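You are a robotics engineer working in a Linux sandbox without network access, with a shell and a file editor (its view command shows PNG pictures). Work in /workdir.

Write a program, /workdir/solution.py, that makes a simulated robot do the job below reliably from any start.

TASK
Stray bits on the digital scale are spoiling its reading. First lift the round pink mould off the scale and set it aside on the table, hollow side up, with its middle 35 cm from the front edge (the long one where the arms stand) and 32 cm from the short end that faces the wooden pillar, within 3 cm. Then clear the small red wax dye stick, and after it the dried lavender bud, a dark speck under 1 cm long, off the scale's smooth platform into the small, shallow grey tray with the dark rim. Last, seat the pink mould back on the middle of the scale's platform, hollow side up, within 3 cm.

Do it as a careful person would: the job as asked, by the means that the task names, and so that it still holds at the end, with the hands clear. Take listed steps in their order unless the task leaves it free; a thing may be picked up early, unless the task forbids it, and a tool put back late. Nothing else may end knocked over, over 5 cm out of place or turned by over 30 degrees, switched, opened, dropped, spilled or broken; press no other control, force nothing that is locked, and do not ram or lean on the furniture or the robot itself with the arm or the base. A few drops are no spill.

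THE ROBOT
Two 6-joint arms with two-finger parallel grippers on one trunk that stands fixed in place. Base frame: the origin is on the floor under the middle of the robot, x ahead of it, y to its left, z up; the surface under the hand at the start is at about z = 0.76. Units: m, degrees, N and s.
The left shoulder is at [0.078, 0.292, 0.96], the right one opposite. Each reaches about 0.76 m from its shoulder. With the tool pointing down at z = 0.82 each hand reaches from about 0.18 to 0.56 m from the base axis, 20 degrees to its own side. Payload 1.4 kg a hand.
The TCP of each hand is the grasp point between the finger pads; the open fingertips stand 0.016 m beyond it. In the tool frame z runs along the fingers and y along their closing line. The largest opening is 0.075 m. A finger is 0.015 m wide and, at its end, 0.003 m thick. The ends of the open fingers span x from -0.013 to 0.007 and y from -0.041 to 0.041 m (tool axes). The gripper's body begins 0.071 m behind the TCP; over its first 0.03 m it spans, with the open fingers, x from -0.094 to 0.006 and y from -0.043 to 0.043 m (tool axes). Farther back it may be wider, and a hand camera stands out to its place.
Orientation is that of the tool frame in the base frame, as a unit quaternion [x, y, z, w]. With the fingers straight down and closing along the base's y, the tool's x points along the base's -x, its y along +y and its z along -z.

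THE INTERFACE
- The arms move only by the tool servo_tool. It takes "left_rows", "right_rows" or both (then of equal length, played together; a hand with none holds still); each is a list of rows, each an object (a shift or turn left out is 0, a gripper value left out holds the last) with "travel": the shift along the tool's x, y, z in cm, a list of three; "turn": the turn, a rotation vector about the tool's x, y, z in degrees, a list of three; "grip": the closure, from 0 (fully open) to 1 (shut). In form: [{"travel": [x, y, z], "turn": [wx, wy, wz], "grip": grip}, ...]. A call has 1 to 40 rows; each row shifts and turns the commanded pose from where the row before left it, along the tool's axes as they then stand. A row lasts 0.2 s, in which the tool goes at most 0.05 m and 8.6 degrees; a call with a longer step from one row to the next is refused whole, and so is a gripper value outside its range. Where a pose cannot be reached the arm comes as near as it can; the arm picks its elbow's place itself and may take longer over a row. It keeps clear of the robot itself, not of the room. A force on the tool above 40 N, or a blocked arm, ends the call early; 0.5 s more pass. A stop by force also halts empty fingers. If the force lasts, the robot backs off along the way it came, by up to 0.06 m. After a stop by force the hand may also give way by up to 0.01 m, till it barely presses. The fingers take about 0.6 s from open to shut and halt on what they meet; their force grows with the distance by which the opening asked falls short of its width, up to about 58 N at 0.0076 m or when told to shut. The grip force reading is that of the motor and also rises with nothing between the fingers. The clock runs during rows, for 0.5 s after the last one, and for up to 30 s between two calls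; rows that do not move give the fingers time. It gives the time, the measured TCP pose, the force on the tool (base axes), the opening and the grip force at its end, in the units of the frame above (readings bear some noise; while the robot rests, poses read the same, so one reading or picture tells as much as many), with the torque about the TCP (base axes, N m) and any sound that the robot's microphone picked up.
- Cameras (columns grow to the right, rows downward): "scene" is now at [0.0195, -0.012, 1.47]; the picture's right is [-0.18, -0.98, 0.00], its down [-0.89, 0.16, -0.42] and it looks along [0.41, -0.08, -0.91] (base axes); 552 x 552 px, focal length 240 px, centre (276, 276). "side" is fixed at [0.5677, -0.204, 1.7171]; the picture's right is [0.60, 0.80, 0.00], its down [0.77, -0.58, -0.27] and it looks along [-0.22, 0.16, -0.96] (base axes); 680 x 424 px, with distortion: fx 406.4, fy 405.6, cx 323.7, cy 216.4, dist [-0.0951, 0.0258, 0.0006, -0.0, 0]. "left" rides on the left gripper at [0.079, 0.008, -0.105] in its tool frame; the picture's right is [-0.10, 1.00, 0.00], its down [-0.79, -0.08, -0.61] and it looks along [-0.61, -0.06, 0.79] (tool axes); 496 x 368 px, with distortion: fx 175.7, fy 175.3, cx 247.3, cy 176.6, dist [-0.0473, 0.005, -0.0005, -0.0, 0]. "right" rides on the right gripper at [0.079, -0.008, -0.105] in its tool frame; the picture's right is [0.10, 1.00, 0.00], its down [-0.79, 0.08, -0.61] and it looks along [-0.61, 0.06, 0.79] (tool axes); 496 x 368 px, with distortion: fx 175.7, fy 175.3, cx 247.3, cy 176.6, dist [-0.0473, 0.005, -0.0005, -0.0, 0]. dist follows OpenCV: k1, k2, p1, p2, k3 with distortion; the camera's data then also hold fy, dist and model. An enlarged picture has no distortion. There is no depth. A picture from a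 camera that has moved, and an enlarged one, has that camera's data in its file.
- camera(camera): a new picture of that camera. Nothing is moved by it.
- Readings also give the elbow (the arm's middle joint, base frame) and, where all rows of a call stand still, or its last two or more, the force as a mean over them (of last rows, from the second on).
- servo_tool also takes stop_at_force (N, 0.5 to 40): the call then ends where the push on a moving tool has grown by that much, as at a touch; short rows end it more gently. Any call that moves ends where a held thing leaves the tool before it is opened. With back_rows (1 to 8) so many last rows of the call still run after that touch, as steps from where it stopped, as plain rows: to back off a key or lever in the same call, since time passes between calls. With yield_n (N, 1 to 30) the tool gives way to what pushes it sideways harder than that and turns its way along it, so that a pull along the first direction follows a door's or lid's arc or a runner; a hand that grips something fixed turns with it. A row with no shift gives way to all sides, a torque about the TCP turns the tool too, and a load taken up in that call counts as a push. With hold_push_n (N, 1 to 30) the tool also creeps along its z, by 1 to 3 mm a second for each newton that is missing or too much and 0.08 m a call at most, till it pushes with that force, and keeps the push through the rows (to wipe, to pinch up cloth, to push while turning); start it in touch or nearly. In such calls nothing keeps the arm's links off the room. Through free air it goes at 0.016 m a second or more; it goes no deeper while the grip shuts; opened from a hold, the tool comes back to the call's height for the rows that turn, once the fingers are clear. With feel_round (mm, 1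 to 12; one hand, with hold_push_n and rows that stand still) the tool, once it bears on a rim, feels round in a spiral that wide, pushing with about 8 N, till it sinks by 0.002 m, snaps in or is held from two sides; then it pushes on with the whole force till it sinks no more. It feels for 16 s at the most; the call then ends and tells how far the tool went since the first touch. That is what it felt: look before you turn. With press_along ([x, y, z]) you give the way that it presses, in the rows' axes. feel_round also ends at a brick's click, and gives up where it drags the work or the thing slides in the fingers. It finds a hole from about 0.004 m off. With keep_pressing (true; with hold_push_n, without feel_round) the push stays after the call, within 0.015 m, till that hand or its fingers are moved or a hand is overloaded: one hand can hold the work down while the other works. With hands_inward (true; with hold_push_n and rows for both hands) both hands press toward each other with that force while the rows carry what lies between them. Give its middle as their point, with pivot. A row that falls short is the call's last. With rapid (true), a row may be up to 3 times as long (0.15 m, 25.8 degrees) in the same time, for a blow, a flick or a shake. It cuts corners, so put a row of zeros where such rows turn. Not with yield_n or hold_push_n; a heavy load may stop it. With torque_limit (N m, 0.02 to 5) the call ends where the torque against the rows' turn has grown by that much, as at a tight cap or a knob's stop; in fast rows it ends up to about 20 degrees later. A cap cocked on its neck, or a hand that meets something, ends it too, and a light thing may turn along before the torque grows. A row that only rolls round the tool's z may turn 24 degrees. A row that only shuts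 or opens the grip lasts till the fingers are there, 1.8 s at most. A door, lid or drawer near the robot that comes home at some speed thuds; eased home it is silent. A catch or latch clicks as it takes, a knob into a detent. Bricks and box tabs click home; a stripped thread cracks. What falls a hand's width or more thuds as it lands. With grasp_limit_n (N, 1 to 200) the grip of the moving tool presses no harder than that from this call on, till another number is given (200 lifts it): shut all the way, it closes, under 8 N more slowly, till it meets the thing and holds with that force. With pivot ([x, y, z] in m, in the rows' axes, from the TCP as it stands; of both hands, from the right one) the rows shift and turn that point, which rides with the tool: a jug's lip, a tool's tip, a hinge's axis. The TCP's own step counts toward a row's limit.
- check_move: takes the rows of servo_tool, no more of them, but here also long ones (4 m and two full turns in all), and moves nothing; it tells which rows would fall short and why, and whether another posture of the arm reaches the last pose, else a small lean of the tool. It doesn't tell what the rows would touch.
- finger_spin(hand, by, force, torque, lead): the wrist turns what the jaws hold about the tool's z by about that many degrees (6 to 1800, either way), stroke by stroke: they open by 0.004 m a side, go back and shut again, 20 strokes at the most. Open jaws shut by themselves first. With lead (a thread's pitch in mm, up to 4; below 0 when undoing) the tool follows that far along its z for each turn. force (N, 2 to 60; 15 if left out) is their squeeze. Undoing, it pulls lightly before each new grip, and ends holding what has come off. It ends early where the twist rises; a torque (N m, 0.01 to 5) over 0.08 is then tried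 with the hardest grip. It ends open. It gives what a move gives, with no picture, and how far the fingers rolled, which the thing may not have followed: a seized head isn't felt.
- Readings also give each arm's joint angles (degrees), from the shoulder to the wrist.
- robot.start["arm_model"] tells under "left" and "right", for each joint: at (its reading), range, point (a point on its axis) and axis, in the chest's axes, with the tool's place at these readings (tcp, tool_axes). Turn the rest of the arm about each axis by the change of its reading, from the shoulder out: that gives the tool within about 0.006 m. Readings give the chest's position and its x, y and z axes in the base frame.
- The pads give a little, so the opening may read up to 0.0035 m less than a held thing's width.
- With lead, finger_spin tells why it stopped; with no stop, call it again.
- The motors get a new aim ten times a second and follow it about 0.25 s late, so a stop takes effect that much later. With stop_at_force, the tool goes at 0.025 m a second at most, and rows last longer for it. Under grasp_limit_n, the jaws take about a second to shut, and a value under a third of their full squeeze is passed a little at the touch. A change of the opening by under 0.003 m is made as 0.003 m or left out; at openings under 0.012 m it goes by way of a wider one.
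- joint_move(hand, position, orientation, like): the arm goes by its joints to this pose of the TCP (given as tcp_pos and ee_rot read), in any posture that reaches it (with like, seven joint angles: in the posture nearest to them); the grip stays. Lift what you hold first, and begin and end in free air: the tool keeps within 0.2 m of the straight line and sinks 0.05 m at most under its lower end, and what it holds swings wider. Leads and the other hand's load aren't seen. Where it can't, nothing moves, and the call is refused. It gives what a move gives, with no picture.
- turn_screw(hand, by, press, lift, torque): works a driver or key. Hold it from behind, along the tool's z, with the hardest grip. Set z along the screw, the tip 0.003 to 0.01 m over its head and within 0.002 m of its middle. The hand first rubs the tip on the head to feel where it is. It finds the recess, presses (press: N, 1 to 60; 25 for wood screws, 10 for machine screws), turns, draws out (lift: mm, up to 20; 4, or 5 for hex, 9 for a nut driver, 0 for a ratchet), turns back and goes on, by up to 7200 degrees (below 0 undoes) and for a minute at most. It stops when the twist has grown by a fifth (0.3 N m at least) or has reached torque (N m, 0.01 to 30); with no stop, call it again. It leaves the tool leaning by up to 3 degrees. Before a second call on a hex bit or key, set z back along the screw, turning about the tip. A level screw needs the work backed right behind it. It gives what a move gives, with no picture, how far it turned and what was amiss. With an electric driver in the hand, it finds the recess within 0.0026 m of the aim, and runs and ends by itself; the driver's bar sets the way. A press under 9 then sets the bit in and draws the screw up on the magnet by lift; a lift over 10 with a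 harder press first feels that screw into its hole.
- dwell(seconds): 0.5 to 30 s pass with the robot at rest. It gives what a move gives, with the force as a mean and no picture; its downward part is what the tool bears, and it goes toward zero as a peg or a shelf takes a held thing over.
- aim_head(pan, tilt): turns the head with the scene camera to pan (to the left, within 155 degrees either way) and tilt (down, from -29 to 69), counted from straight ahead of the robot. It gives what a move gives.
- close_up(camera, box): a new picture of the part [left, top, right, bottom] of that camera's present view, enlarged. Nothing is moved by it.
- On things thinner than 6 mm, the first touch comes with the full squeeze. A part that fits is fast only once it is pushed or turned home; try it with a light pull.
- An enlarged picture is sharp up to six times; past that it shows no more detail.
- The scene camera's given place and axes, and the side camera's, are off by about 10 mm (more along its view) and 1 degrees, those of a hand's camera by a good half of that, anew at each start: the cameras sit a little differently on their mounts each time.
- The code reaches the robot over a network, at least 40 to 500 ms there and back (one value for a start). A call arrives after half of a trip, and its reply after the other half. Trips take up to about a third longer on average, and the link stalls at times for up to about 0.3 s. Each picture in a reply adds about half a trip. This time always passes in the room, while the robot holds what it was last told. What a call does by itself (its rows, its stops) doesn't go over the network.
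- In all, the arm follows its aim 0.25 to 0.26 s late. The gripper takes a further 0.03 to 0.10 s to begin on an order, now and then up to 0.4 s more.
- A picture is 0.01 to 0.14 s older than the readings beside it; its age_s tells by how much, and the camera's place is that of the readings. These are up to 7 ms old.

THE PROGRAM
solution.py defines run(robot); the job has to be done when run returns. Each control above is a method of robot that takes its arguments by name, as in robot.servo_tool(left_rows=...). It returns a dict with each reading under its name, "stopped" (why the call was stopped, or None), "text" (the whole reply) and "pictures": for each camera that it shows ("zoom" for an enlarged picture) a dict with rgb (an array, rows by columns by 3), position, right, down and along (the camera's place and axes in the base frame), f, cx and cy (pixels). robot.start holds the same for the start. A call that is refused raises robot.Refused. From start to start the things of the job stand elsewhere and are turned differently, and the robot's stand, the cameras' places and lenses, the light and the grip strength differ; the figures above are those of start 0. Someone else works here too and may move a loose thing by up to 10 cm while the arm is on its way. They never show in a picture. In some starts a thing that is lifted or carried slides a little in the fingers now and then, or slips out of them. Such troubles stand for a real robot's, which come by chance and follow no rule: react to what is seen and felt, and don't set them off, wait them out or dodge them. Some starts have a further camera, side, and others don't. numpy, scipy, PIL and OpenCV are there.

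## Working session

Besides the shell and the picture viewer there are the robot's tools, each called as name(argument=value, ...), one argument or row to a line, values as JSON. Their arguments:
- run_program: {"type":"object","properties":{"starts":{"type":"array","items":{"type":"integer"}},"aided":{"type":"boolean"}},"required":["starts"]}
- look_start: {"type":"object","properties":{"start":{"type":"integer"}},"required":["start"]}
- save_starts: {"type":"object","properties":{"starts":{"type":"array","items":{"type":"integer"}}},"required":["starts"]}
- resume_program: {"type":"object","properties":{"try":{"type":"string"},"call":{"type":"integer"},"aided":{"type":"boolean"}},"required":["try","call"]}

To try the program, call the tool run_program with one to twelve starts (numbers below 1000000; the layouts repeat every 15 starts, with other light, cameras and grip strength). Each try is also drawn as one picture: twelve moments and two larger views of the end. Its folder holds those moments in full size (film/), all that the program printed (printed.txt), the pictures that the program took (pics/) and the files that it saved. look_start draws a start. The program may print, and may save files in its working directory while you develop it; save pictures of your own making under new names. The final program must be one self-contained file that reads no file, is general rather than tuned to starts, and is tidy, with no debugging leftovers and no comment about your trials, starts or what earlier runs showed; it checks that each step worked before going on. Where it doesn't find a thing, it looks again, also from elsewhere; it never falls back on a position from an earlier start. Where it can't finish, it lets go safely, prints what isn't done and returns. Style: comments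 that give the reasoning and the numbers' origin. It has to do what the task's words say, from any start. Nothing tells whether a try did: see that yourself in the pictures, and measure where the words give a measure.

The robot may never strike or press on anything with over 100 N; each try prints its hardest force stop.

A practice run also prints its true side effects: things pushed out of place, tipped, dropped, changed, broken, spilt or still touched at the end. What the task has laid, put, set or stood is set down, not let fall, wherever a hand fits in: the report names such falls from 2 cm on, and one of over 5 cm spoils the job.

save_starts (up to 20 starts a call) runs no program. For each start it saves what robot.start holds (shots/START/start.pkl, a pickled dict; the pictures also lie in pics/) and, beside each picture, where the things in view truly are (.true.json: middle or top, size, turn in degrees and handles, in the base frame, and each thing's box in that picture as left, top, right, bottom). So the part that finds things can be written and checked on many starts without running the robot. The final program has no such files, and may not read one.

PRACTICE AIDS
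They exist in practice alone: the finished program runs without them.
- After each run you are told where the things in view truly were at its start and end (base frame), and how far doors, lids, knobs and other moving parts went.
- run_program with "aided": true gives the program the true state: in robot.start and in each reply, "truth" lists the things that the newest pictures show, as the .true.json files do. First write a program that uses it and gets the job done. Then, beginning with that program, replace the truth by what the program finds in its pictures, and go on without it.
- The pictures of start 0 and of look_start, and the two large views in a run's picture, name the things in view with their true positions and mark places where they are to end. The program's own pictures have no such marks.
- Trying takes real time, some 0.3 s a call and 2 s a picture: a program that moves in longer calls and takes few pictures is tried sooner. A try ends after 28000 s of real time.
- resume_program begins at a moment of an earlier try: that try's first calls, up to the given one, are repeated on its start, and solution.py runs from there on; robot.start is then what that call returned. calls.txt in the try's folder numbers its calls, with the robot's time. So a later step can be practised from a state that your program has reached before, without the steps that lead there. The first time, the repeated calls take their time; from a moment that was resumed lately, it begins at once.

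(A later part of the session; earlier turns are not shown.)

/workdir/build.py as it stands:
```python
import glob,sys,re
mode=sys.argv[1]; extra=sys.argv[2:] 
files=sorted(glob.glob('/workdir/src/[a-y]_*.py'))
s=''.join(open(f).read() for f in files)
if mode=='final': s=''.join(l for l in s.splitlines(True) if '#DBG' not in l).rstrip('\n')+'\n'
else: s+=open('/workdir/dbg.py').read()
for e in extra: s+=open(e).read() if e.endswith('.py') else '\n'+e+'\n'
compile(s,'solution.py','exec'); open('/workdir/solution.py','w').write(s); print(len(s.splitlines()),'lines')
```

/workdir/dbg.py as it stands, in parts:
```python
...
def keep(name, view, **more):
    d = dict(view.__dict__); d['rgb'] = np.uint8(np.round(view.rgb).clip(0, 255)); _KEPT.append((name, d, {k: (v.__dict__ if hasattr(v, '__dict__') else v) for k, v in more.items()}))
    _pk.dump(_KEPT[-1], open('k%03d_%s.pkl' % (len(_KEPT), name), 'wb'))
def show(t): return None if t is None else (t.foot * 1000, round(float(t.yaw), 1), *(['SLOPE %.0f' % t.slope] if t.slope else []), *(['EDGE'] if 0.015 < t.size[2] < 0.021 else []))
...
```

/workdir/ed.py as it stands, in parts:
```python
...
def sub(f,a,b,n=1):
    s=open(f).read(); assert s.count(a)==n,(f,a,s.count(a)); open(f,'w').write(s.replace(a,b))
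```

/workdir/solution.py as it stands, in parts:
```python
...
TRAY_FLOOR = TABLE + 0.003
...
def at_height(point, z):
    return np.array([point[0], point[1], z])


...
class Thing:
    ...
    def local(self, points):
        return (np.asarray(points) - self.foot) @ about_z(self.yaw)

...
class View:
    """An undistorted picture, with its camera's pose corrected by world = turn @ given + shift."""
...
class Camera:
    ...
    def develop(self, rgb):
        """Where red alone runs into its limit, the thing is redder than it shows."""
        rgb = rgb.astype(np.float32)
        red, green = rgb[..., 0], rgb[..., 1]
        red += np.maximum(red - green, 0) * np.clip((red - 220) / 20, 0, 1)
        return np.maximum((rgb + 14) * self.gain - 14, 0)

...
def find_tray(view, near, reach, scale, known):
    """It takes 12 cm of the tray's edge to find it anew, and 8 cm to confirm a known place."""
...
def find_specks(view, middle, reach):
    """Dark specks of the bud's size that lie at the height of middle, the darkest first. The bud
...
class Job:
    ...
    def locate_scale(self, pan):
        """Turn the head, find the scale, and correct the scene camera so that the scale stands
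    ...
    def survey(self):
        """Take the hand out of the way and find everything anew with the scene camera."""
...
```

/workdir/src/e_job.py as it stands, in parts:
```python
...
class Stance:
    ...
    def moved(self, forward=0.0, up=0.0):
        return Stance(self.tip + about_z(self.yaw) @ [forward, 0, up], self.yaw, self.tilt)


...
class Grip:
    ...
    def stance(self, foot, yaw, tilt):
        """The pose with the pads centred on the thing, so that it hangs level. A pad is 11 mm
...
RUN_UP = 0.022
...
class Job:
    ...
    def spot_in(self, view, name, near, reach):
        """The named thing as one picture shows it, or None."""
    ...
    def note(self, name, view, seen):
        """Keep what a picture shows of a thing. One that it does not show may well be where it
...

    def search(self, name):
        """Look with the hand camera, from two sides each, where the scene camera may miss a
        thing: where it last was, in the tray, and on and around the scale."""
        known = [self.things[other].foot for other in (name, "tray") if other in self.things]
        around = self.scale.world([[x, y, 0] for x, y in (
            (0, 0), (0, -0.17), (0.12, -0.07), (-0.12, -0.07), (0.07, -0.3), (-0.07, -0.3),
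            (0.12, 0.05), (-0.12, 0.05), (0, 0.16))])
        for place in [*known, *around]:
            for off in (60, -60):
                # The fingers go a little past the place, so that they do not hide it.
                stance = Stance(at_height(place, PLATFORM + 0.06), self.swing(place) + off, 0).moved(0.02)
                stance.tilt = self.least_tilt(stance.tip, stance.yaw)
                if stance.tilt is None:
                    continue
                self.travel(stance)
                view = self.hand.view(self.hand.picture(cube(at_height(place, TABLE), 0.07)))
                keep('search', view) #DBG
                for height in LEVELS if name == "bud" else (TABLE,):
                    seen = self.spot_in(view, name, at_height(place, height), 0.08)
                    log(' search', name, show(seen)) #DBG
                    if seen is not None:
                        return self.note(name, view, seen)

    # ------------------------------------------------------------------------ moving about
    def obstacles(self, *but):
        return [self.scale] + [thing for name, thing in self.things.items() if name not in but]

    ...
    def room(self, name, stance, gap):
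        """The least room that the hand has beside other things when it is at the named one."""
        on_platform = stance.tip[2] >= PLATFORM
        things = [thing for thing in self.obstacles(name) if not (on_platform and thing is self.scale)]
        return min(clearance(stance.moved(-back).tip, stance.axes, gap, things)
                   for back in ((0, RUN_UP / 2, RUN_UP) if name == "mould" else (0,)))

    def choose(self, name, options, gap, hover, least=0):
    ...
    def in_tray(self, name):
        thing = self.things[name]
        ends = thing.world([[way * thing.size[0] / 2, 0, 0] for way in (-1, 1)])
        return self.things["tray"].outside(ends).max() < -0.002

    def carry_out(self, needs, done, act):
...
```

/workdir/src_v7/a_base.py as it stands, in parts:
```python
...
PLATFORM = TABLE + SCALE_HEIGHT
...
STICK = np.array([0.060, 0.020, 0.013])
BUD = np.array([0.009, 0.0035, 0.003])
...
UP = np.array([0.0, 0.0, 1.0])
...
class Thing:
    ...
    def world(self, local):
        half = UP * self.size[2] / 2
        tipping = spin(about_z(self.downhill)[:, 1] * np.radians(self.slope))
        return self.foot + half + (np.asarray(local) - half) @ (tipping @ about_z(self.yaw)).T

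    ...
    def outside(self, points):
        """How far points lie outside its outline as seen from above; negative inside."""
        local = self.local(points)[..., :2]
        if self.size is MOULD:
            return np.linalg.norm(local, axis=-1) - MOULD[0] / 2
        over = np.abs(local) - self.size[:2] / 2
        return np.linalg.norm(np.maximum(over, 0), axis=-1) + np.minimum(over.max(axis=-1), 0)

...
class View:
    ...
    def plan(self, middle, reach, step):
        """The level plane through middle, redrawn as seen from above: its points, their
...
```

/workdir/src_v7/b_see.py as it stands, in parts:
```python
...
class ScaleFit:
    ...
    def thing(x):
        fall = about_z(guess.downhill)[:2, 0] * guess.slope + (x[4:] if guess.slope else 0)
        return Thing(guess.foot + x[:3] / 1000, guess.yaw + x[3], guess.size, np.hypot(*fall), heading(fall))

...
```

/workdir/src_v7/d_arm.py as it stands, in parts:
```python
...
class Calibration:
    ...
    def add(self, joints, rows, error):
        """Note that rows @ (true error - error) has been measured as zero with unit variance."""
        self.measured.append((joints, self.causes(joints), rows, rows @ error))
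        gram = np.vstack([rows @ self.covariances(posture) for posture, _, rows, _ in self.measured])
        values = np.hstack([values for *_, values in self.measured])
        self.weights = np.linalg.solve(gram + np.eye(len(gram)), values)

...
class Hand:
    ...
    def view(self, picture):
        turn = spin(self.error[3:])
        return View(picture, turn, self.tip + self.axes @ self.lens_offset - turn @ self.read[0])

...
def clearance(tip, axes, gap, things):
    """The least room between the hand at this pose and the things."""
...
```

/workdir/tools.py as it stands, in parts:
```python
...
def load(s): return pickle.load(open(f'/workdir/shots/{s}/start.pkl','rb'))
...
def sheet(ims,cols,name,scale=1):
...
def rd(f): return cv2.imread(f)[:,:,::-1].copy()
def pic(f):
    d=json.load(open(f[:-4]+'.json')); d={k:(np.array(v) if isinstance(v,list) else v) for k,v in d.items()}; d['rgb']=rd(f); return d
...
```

View /workdir/v/a.png

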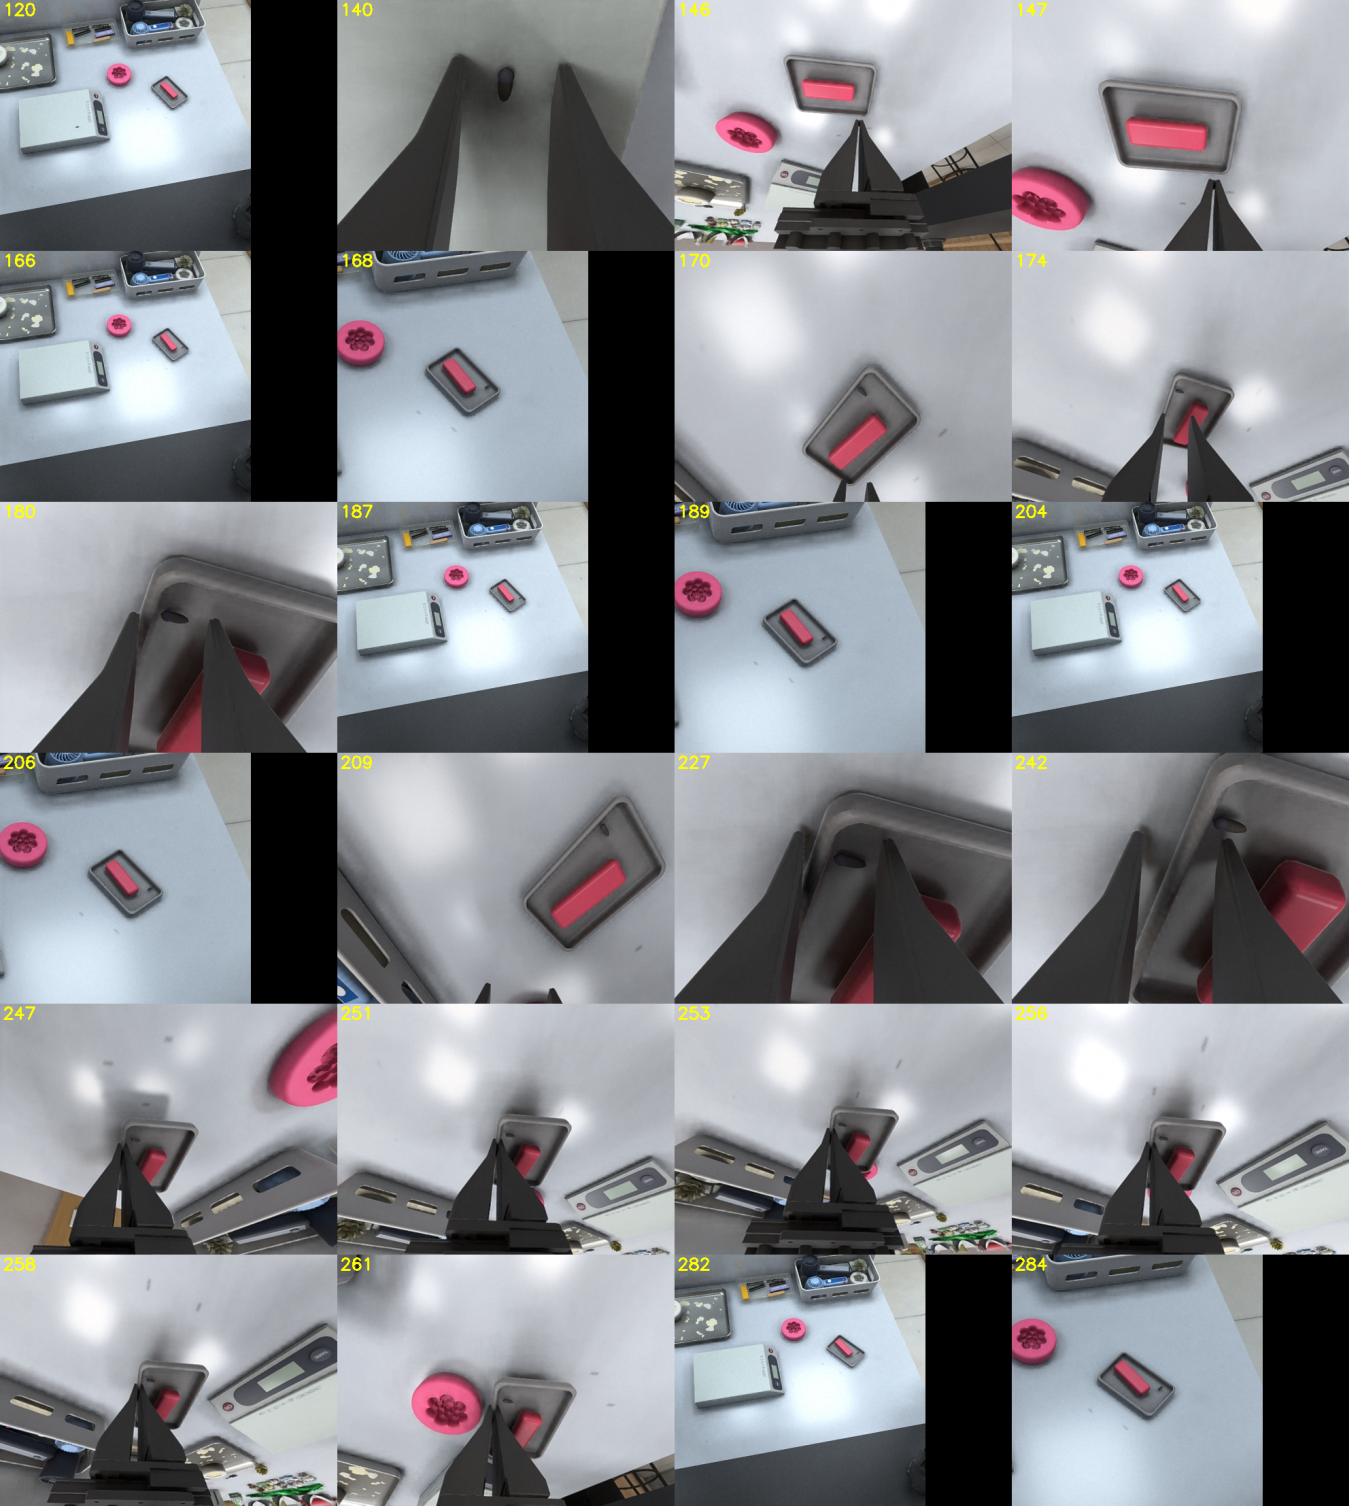

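```bash
cd /workdir && cat dev.py; cat dbg.py | head -60; cat ed.py; python build.py dev; cat > z2.py <<'E'
from dev import *
from tools import *
import solution as S
R='runs/036_start55/pics/'
class Fake:
    def __init__(s,seq): s.seq=list(seq)
    def camera(s,camera): return {'pictures':{camera:pic(R+('001_right.png' if camera=='right' else '002_scene.png' if not getattr(s,'n',0) else '008_scene.png'))}}
    def close_up(s,camera,box): return {'pictures':{'zoom':pic(R+'%03d_zoom.png'%s.seq.pop(0))}}
    def aim_head(s,**k): s.n=1
    def dwell(s,**k): pass
f=Fake([9,10,11,12,120,121,166,167,168,187,188,189,282,283,284,321,322,323]); f.start=load(1000)
job=Job(f); job.park=lambda:None
job.locate_scale(0)
for i in range(6): job.survey(); print({k:(np.round(v.foot*1000),round(v.yaw)) for k,v in job.things.items()},job.lost)
for n in (170,192,209):
    p=pic(R+'%03d_zoom.png'%n); p['rgb']=job.hand.camera.develop(p['rgb']); v=View(p)
    t=find_tray(v,job.things['tray'].foot,0.03,job.scale,job.things['tray'])
    print(n,t and t.foot*1000,[(s.foot*1000,t.local(s.foot)*1000) for s in find_specks(v,at_height(t.foot,TRAY_FLOOR),0.08)])
E
python z2.py 2>&1 | cut -c1-250 | tail -20
```

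```text
import glob
from tools import *
for f in sorted(glob.glob('/workdir/src/[a-y]_*.py')): exec(compile(open(f).read(),f,'exec'))
np.set_printoptions(precision=1,suppress=True)
def mkview(d):
    v=View.__new__(View); v.__dict__=dict(d); v.rgb=d['rgb'].astype(np.float32); return v
def mkthing(d):
    s=d['size']; s=next((x for x in (MOULD,STICK,BUD,TRAY) if np.allclose(x,s)),s); return Thing(d['foot'],d['yaw'],s)
LOG=set()
def log(*a):
    if a[0] in LOG: print(*a)
def keep(*a,**k): pass
def show(t): return None if t is None else (t.foot * 1000, round(float(t.yaw), 1), round(float(t.slope)))
import pickle as _pk
np.set_printoptions(precision=1, suppress=True, linewidth=200)
_LOG = open('log.txt', 'w')
def log(*a): print(*a, file=_LOG, flush=True)
def logmove(h, n):
    r = h.reply
    log('   t%.0f n%d tip' % (r['clock'], n), h.tip * 1000, 'yaw %.0f tilt %.1f roll %.1f' % (heading(np.cross(h.axes[:, 1], UP)), np.degrees(np.arcsin(-h.axes[2, 0])), np.degrees(np.arcsin(h.axes[2, 1]))), 'lag', (h.read[0] - h.aim[0]) * 1000, 'el %.0f' % h.joints[2], 'Fz', r['right_wrist_force'][2], 'gap %.1f' % (1000 * h.gap), r['right_finger_force'], r['stopped'] or '', *[l[:300] for l in r['text'].splitlines() if not l.startswith(('clock','left_','right_','right joints','chest','head','truth'))])
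_KEPT = []
def keep(name, view, **more):
    d = dict(view.__dict__); d['rgb'] = np.uint8(np.round(view.rgb).clip(0, 255)); _KEPT.append((name, d, {k: (v.__dict__ if hasattr(v, '__dict__') else v) for k, v in more.items()}))
    _pk.dump(_KEPT[-1], open('k%03d_%s.pkl' % (len(_KEPT), name), 'wb'))
def show(t): return None if t is None else (t.foot * 1000, round(float(t.yaw), 1), *(['SLOPE %.0f' % t.slope] if t.slope else []), *(['EDGE'] if 0.015 < t.size[2] < 0.021 else []))
LOG=set()
A,B,C,D,J,M=['/workdir/src/'+x for x in ('a_base.py','b_see.py','c_see2.py','d_arm.py','e_job.py','y_main.py')]
def sub(f,a,b,n=1):
    s=open(f).read(); assert s.count(a)==n,(f,a,s.count(a)); open(f,'w').write(s.replace(a,b))
1871 lines
{'tray': (array([ 445., -244.,  760.]), 27), 'mould': (array([ 529., -111.,  760.]), 0), 'stick': (array([ 451., -244.,  763.]), 28), 'bud': (array([362.,  29., 801.]), 90)} set()
{'tray': (array([ 441., -245.,  760.]), 26), 'mould': (array([ 529., -111.,  760.]), 0), 'stick': (array([ 448., -241.,  763.]), 21), 'bud': (array([362.,  29., 801.]), 90)} {'bud'}
{'tray': (array([ 441., -245.,  760.]), 26), 'mould': (array([ 528., -111.,  760.]), 0), 'stick': (array([ 448., -241.,  763.]), 21), 'bud': (array([362.,  29., 801.]), 90)} {'bud', 'stick', 'tray'}
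{'tray': (array([ 430., -245.,  760.]), 37), 'mould': (array([ 529., -111.,  760.]), 0), 'stick': (array([ 443., -242.,  763.]), 27), 'bud': (array([362.,  29., 801.]), 90)} {'bud'}
Traceback (most recent call last):
  File "/workdir/z2.py", line 14, in <module>
    for i in range(6): job.survey(); print({k:(np.round(v.foot*1000),round(v.yaw)) for k,v in job.things.items()},job.lost)
                       ~~~~~~~~~~^^
  File "/workdir/src/e_job.py", line 161, in survey
    wide = self.scene_view(middle, 0.29)
  File "/workdir/src/e_job.py", line 83, in scene_view
    return View(self.scene.enlarge(whole.project(cube(middle, reach))), *self.scene_fix)
                ~~~~~~~~~~~~~~~~~~^^^^^^^^^^^^^^^^^^^^^^^^^^^^^^^^^^^^
  File "/workdir/src/a_base.py", line 250, in enlarge
    picture = self.robot.close_up(camera=self.name, box=box)["pictures"]["zoom"]
              ~~~~~~~~~~~~~~~~~~~^^^^^^^^^^^^^^^^^^^^^^^^^^^
  File "/workdir/z2.py", line 8, in close_up
    def close_up(s,camera,box): return {'pictures':{'zoom':pic(R+'%03d_zoom.png'%s.seq.pop(0))}}
                                                                                 ~~~~~~~~~^^^
IndexError: pop from empty list
```

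```bash
cd /workdir && sed -i 's/\[9,10,11,12,120,121,166,167,168,187,188,189,282,283,284,321,322,323\]/[9,10,11,12,120,121,166,167,168,168,187,188,189,189,282,283,284,284,321,322,323,323]/; /import solution/d' z2.py && cat >> z2.py <<'E'
ims=[]
for n in (168,189,284,323):
    p=pic(R+'%03d_zoom.png'%n); p['rgb']=job.scene.develop(p['rgb']); v=View(p,*job.scene_fix)
    t=find_tray(v,job.things['tray'].foot,0.03,job.scale,job.things['tray'])
    mid=at_height(t.foot,TRAY_FLOOR)
    points, colours, shown = v.plan(mid + UP * BUD[2] / 2, 0.065, 0.0005)
    grey = cv2.GaussianBlur(colours.mean(axis=2), (0, 0), 1.0) + 1
    ground = cv2.morphologyEx(grey, cv2.MORPH_CLOSE, np.ones((21, 21), np.uint8))
    d=grey/ground
    ims+= [np.uint8(colours.clip(0,255)), np.uint8(np.dstack([d*255,d*255*(d>0.66),d*255*(d>0.6)]))]
    print(n,[(t.local(s.foot)*1000) for s in find_specks(v,mid,0.065)])
sheet(ims,4,'v/a.png',1.3)
E
python z2.py 2>&1 | cut -c1-250 | tail -20
```

```text
{'tray': (array([ 443., -240.,  760.]), 27), 'mould': (array([402., 119., 801.]), 0), 'stick': (array([428.,  24., 801.]), 1), 'bud': (array([362.,  28., 801.]), 90)} set()
{'tray': (array([ 445., -244.,  760.]), 27), 'mould': (array([ 529., -111.,  760.]), 0), 'stick': (array([ 451., -244.,  763.]), 28), 'bud': (array([362.,  29., 801.]), 90)} set()
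{'tray': (array([ 441., -245.,  760.]), 26), 'mould': (array([ 529., -111.,  760.]), 0), 'stick': (array([ 448., -241.,  763.]), 21), 'bud': (array([362.,  29., 801.]), 90)} {'bud'}
{'tray': (array([ 441., -245.,  760.]), 26), 'mould': (array([ 529., -111.,  760.]), 0), 'stick': (array([ 450., -240.,  763.]), 21), 'bud': (array([362.,  29., 801.]), 90)} {'bud'}
{'tray': (array([ 430., -246.,  760.]), 37), 'mould': (array([ 529., -111.,  760.]), 0), 'stick': (array([ 442., -241.,  763.]), 28), 'bud': (array([ 421., -279.,  763.]), 130)} set()
{'tray': (array([ 430., -246.,  760.]), 37), 'mould': (array([406.,  81., 801.]), 0), 'stick': (array([ 442., -241.,  763.]), 28), 'bud': (array([ 421., -280.,  763.]), 130)} set()
170 [ 432.7 -263.1  760. ] [(array([ 414.4, -295.6,  763. ]), array([-28.7, -23.7,   3. ]))]
192 [ 427.2 -261.   760. ] [(array([ 414.5, -295.2,  763. ]), array([-24. , -27.6,   3. ]))]
209 [ 427.7 -257.3  760. ] [(array([ 409.1, -289.2,  763. ]), array([-28.4, -23.7,   3. ]))]
168 []
189 []
284 [array([-27.8, -21.8,   3. ])]
323 [array([-27.8, -21.7,   3. ])]
```

View /workdir/v/a.png

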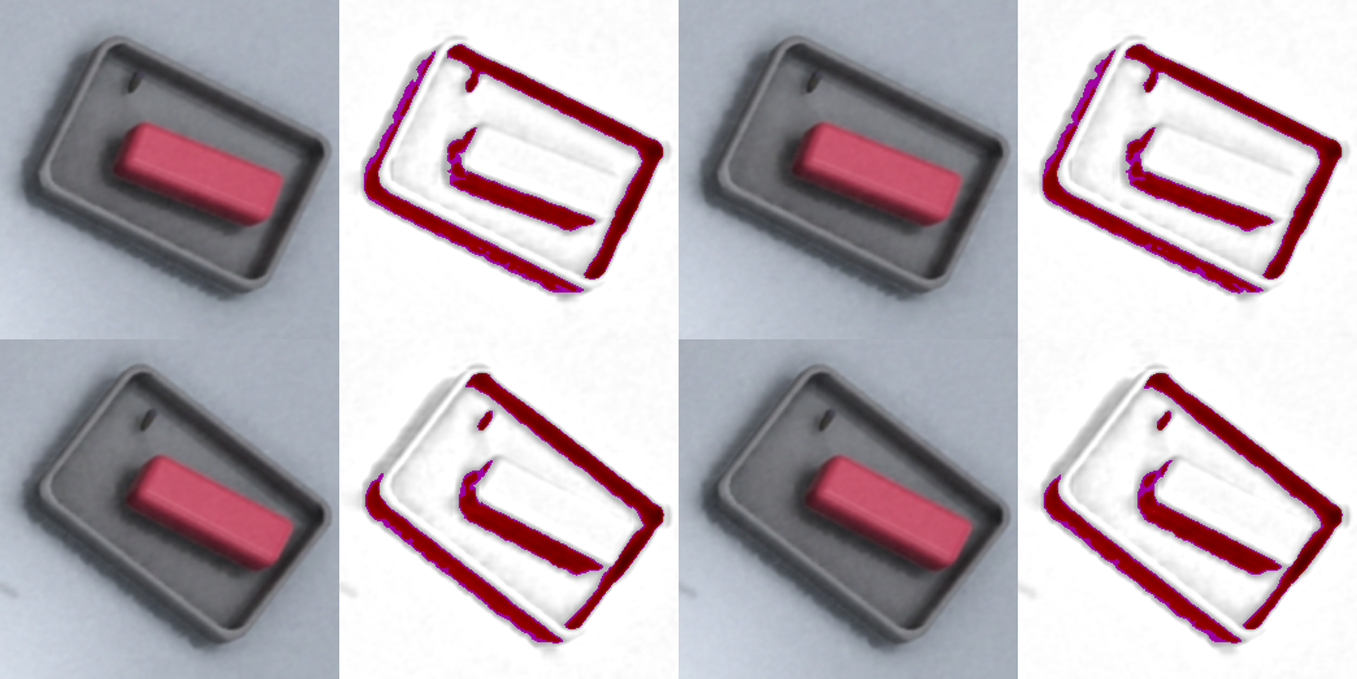

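```bash
cd /workdir && for s in 54 56 63; do echo $s: $(ls runs/036_start$s/pics | grep zoom.png | sed 's/_zoom.png//' | tr '\n' ' '); done; python - <<'E'
from tools import *
ims=[]
for s,k in ((56,16),(63,16)):
    fs=sorted(glob.glob(f'runs/036_start{s}/pics/*_zoom.png'))[-k:]
    for f in fs:
        i=rd(f)
        i=cv2.resize(i,(369,369),interpolation=cv2.INTER_AREA) if i.shape[0]>400 else i[:,63:432].copy()
        cv2.putText(i,f'{s}:'+os.path.basename(f)[:3],(4,26),0,0.9,(255,255,0),2); ims.append(i)
sheet(ims,8,'v/a.png',0.5)
E
```

```text
54: 009 010 011 012 016 019 021 023 028 029 036 037 043 073 074 078 079 086 087 099 121 122 126 132 141 148 149 172 173 174 178 186 190 216 217 218
56: 009 010 011 012 016 019 021 024 028 029 036 037 043 044 051 052 057 091 092 096 097 104 105 117 139 140 144 150 158 164 165 184 185 186 190 196 201 227 228 229
63: 009 010 011 012 016 019 021 024 028 029 035 036 041 070 071 075 076 080 081 088 089 102 120 121 125 131 139 145 146 165 166 167 171 177 182 196 197 198 201 208 213 238 239 241
```

View /workdir/v/a.png

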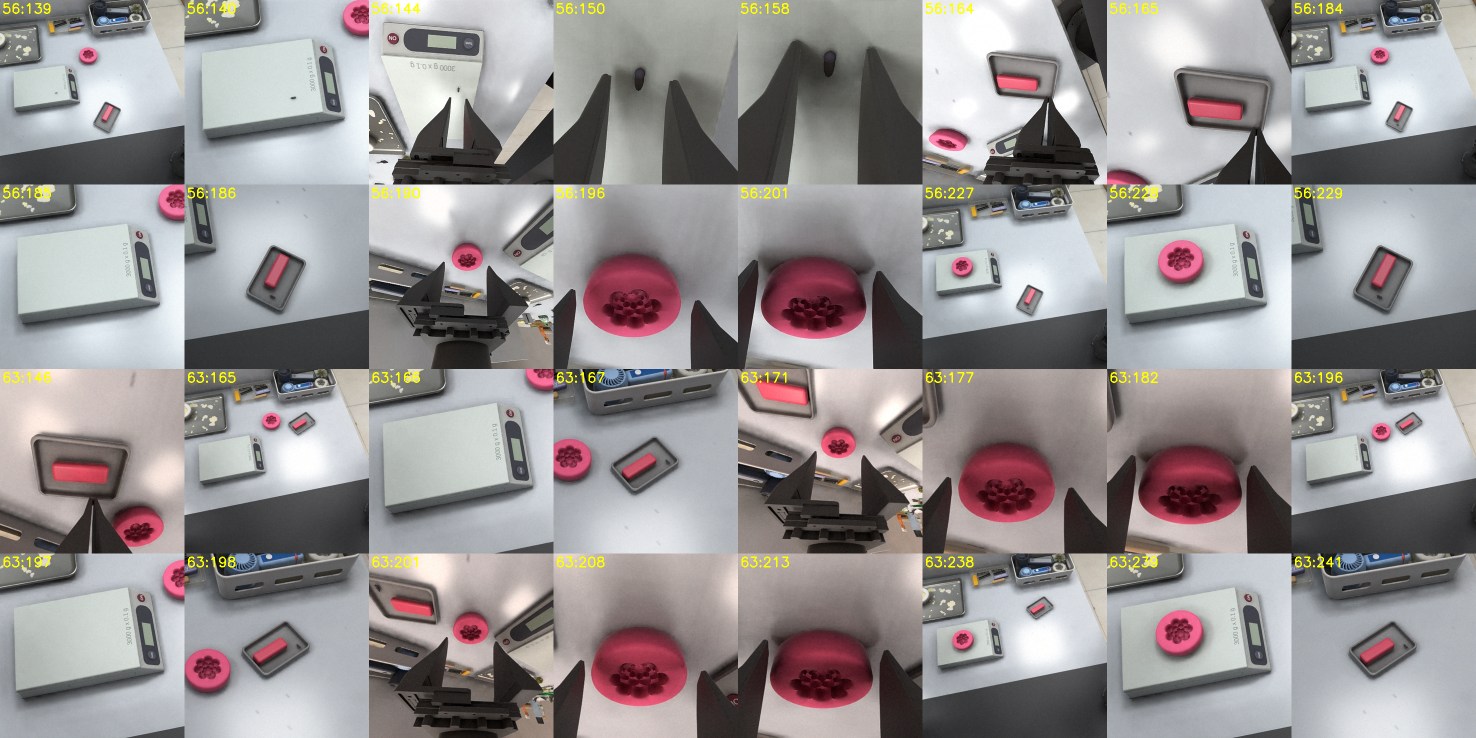

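```bash
cd /workdir && python - <<'E'
from ed import *
sub(J,'''    def search(self, name):
''','''    def align_by_tray(self, view):
        """The two cameras differ by up to a centimetre, too much to tell what is in the tray from
        what is beside it. So shift a hand's view until it shows the tray where that is known to
        be. Returns whether it shows the tray."""
        known = self.things["tray"]
        seen = self.spot_in(view, "tray", known.foot, 0.03)
        log('  align', show(seen), 'known', show(known)) #DBG
        if seen is not None:
            view.position += known.foot - seen.foot
        return seen is not None

    def search(self, name):
''')
sub(J,'''                keep('search', view) #DBG
''','''                keep('search', view) #DBG
                unsure = name in ("stick", "bud") and not self.align_by_tray(view)
''')
sub(J,'''                    if seen is not None:
                        return self.note(name, view, seen)
''','''                    if seen is not None and not (unsure and self.things["tray"].outside(seen.foot) < 0.015):
                        return self.note(name, view, seen)
''')
sub(J,'''        """The least room that the hand has beside other things when it is at the named one."""
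        on_platform = stance.tip[2] >= PLATFORM
        things = [thing for thing in self.obstacles(name) if not (on_platform and thing is self.scale)]
        return min(clearance(stance.moved(-back).tip, stance.axes, gap, things)
                   for back in ((0, RUN_UP / 2, RUN_UP) if name == "mould" else (0,)))
''','''        """The least room that the hand has beside other things when it is at the named one, also
        while it runs up to the mould or shuts on the bud."""
        on_platform = stance.tip[2] >= PLATFORM
        things = [thing for thing in self.obstacles(name) if not (on_platform and thing is self.scale)]
        run_up, shutting = RUN_UP * (name == "mould"), gap * (name == "bud")
        return min(clearance(stance.moved(-share * run_up).tip, stance.axes, gap - share * shutting, things)
                   for share in (0, 0.5, 1))
''')
sub(J,'''        thing = self.things[name]
        ends = thing.world([[way * thing.size[0] / 2, 0, 0] for way in (-1, 1)])
        return self.things["tray"].outside(ends).max() < -0.002
''','''        """Whether the bud's middle, or both ends of the stick, are within the tray's 5 mm wall."""
        half = STICK[0] / 2 * (name == "stick")
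        return self.things["tray"].outside(self.things[name].world([[-half, 0, 0], [half, 0, 0]])).max() < -0.002
''')
E
grep -n "def in_tray" -A5 src/e_job.py | awk '{print length": "$0}'
```

```text
32: 713:    def in_tray(self, name):
103: 714-        """Whether the bud's middle, or both ends of the stick, are within the tray's 5 mm wall."""
51: 715-        half = STICK[0] / 2 * (name == "stick")
117: 716-        return self.things["tray"].outside(self.things[name].world([[-half, 0, 0], [half, 0, 0]])).max() < -0.002
4: 717-
46: 718-    def carry_out(self, needs, done, act):
```

```bash
cd /workdir && python - <<'E'
from ed import *
sub(J,'''        return self.things["tray"].outside(self.things[name].world([[-half, 0, 0], [half, 0, 0]])).max() < -0.002
''','''        ends = self.things[name].world([[-half, 0, 0], [half, 0, 0]])
        return self.things["tray"].outside(ends).max() < -0.002
''')
E
cat > blind.py <<'E'

_survey = Job.survey
def _blind(self):
    old = dict(self.things)
    wide = _survey(self)
    for name in ("bud", "stick"):
        if name in self.things and name in old and self.things['tray'].outside(self.things[name].foot) < 0:
            self.things[name] = old[name]; self.lost.add(name)
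    return wide
Job.survey = _blind
E
python build.py dev blind.py
```

```text
1896 lines
```

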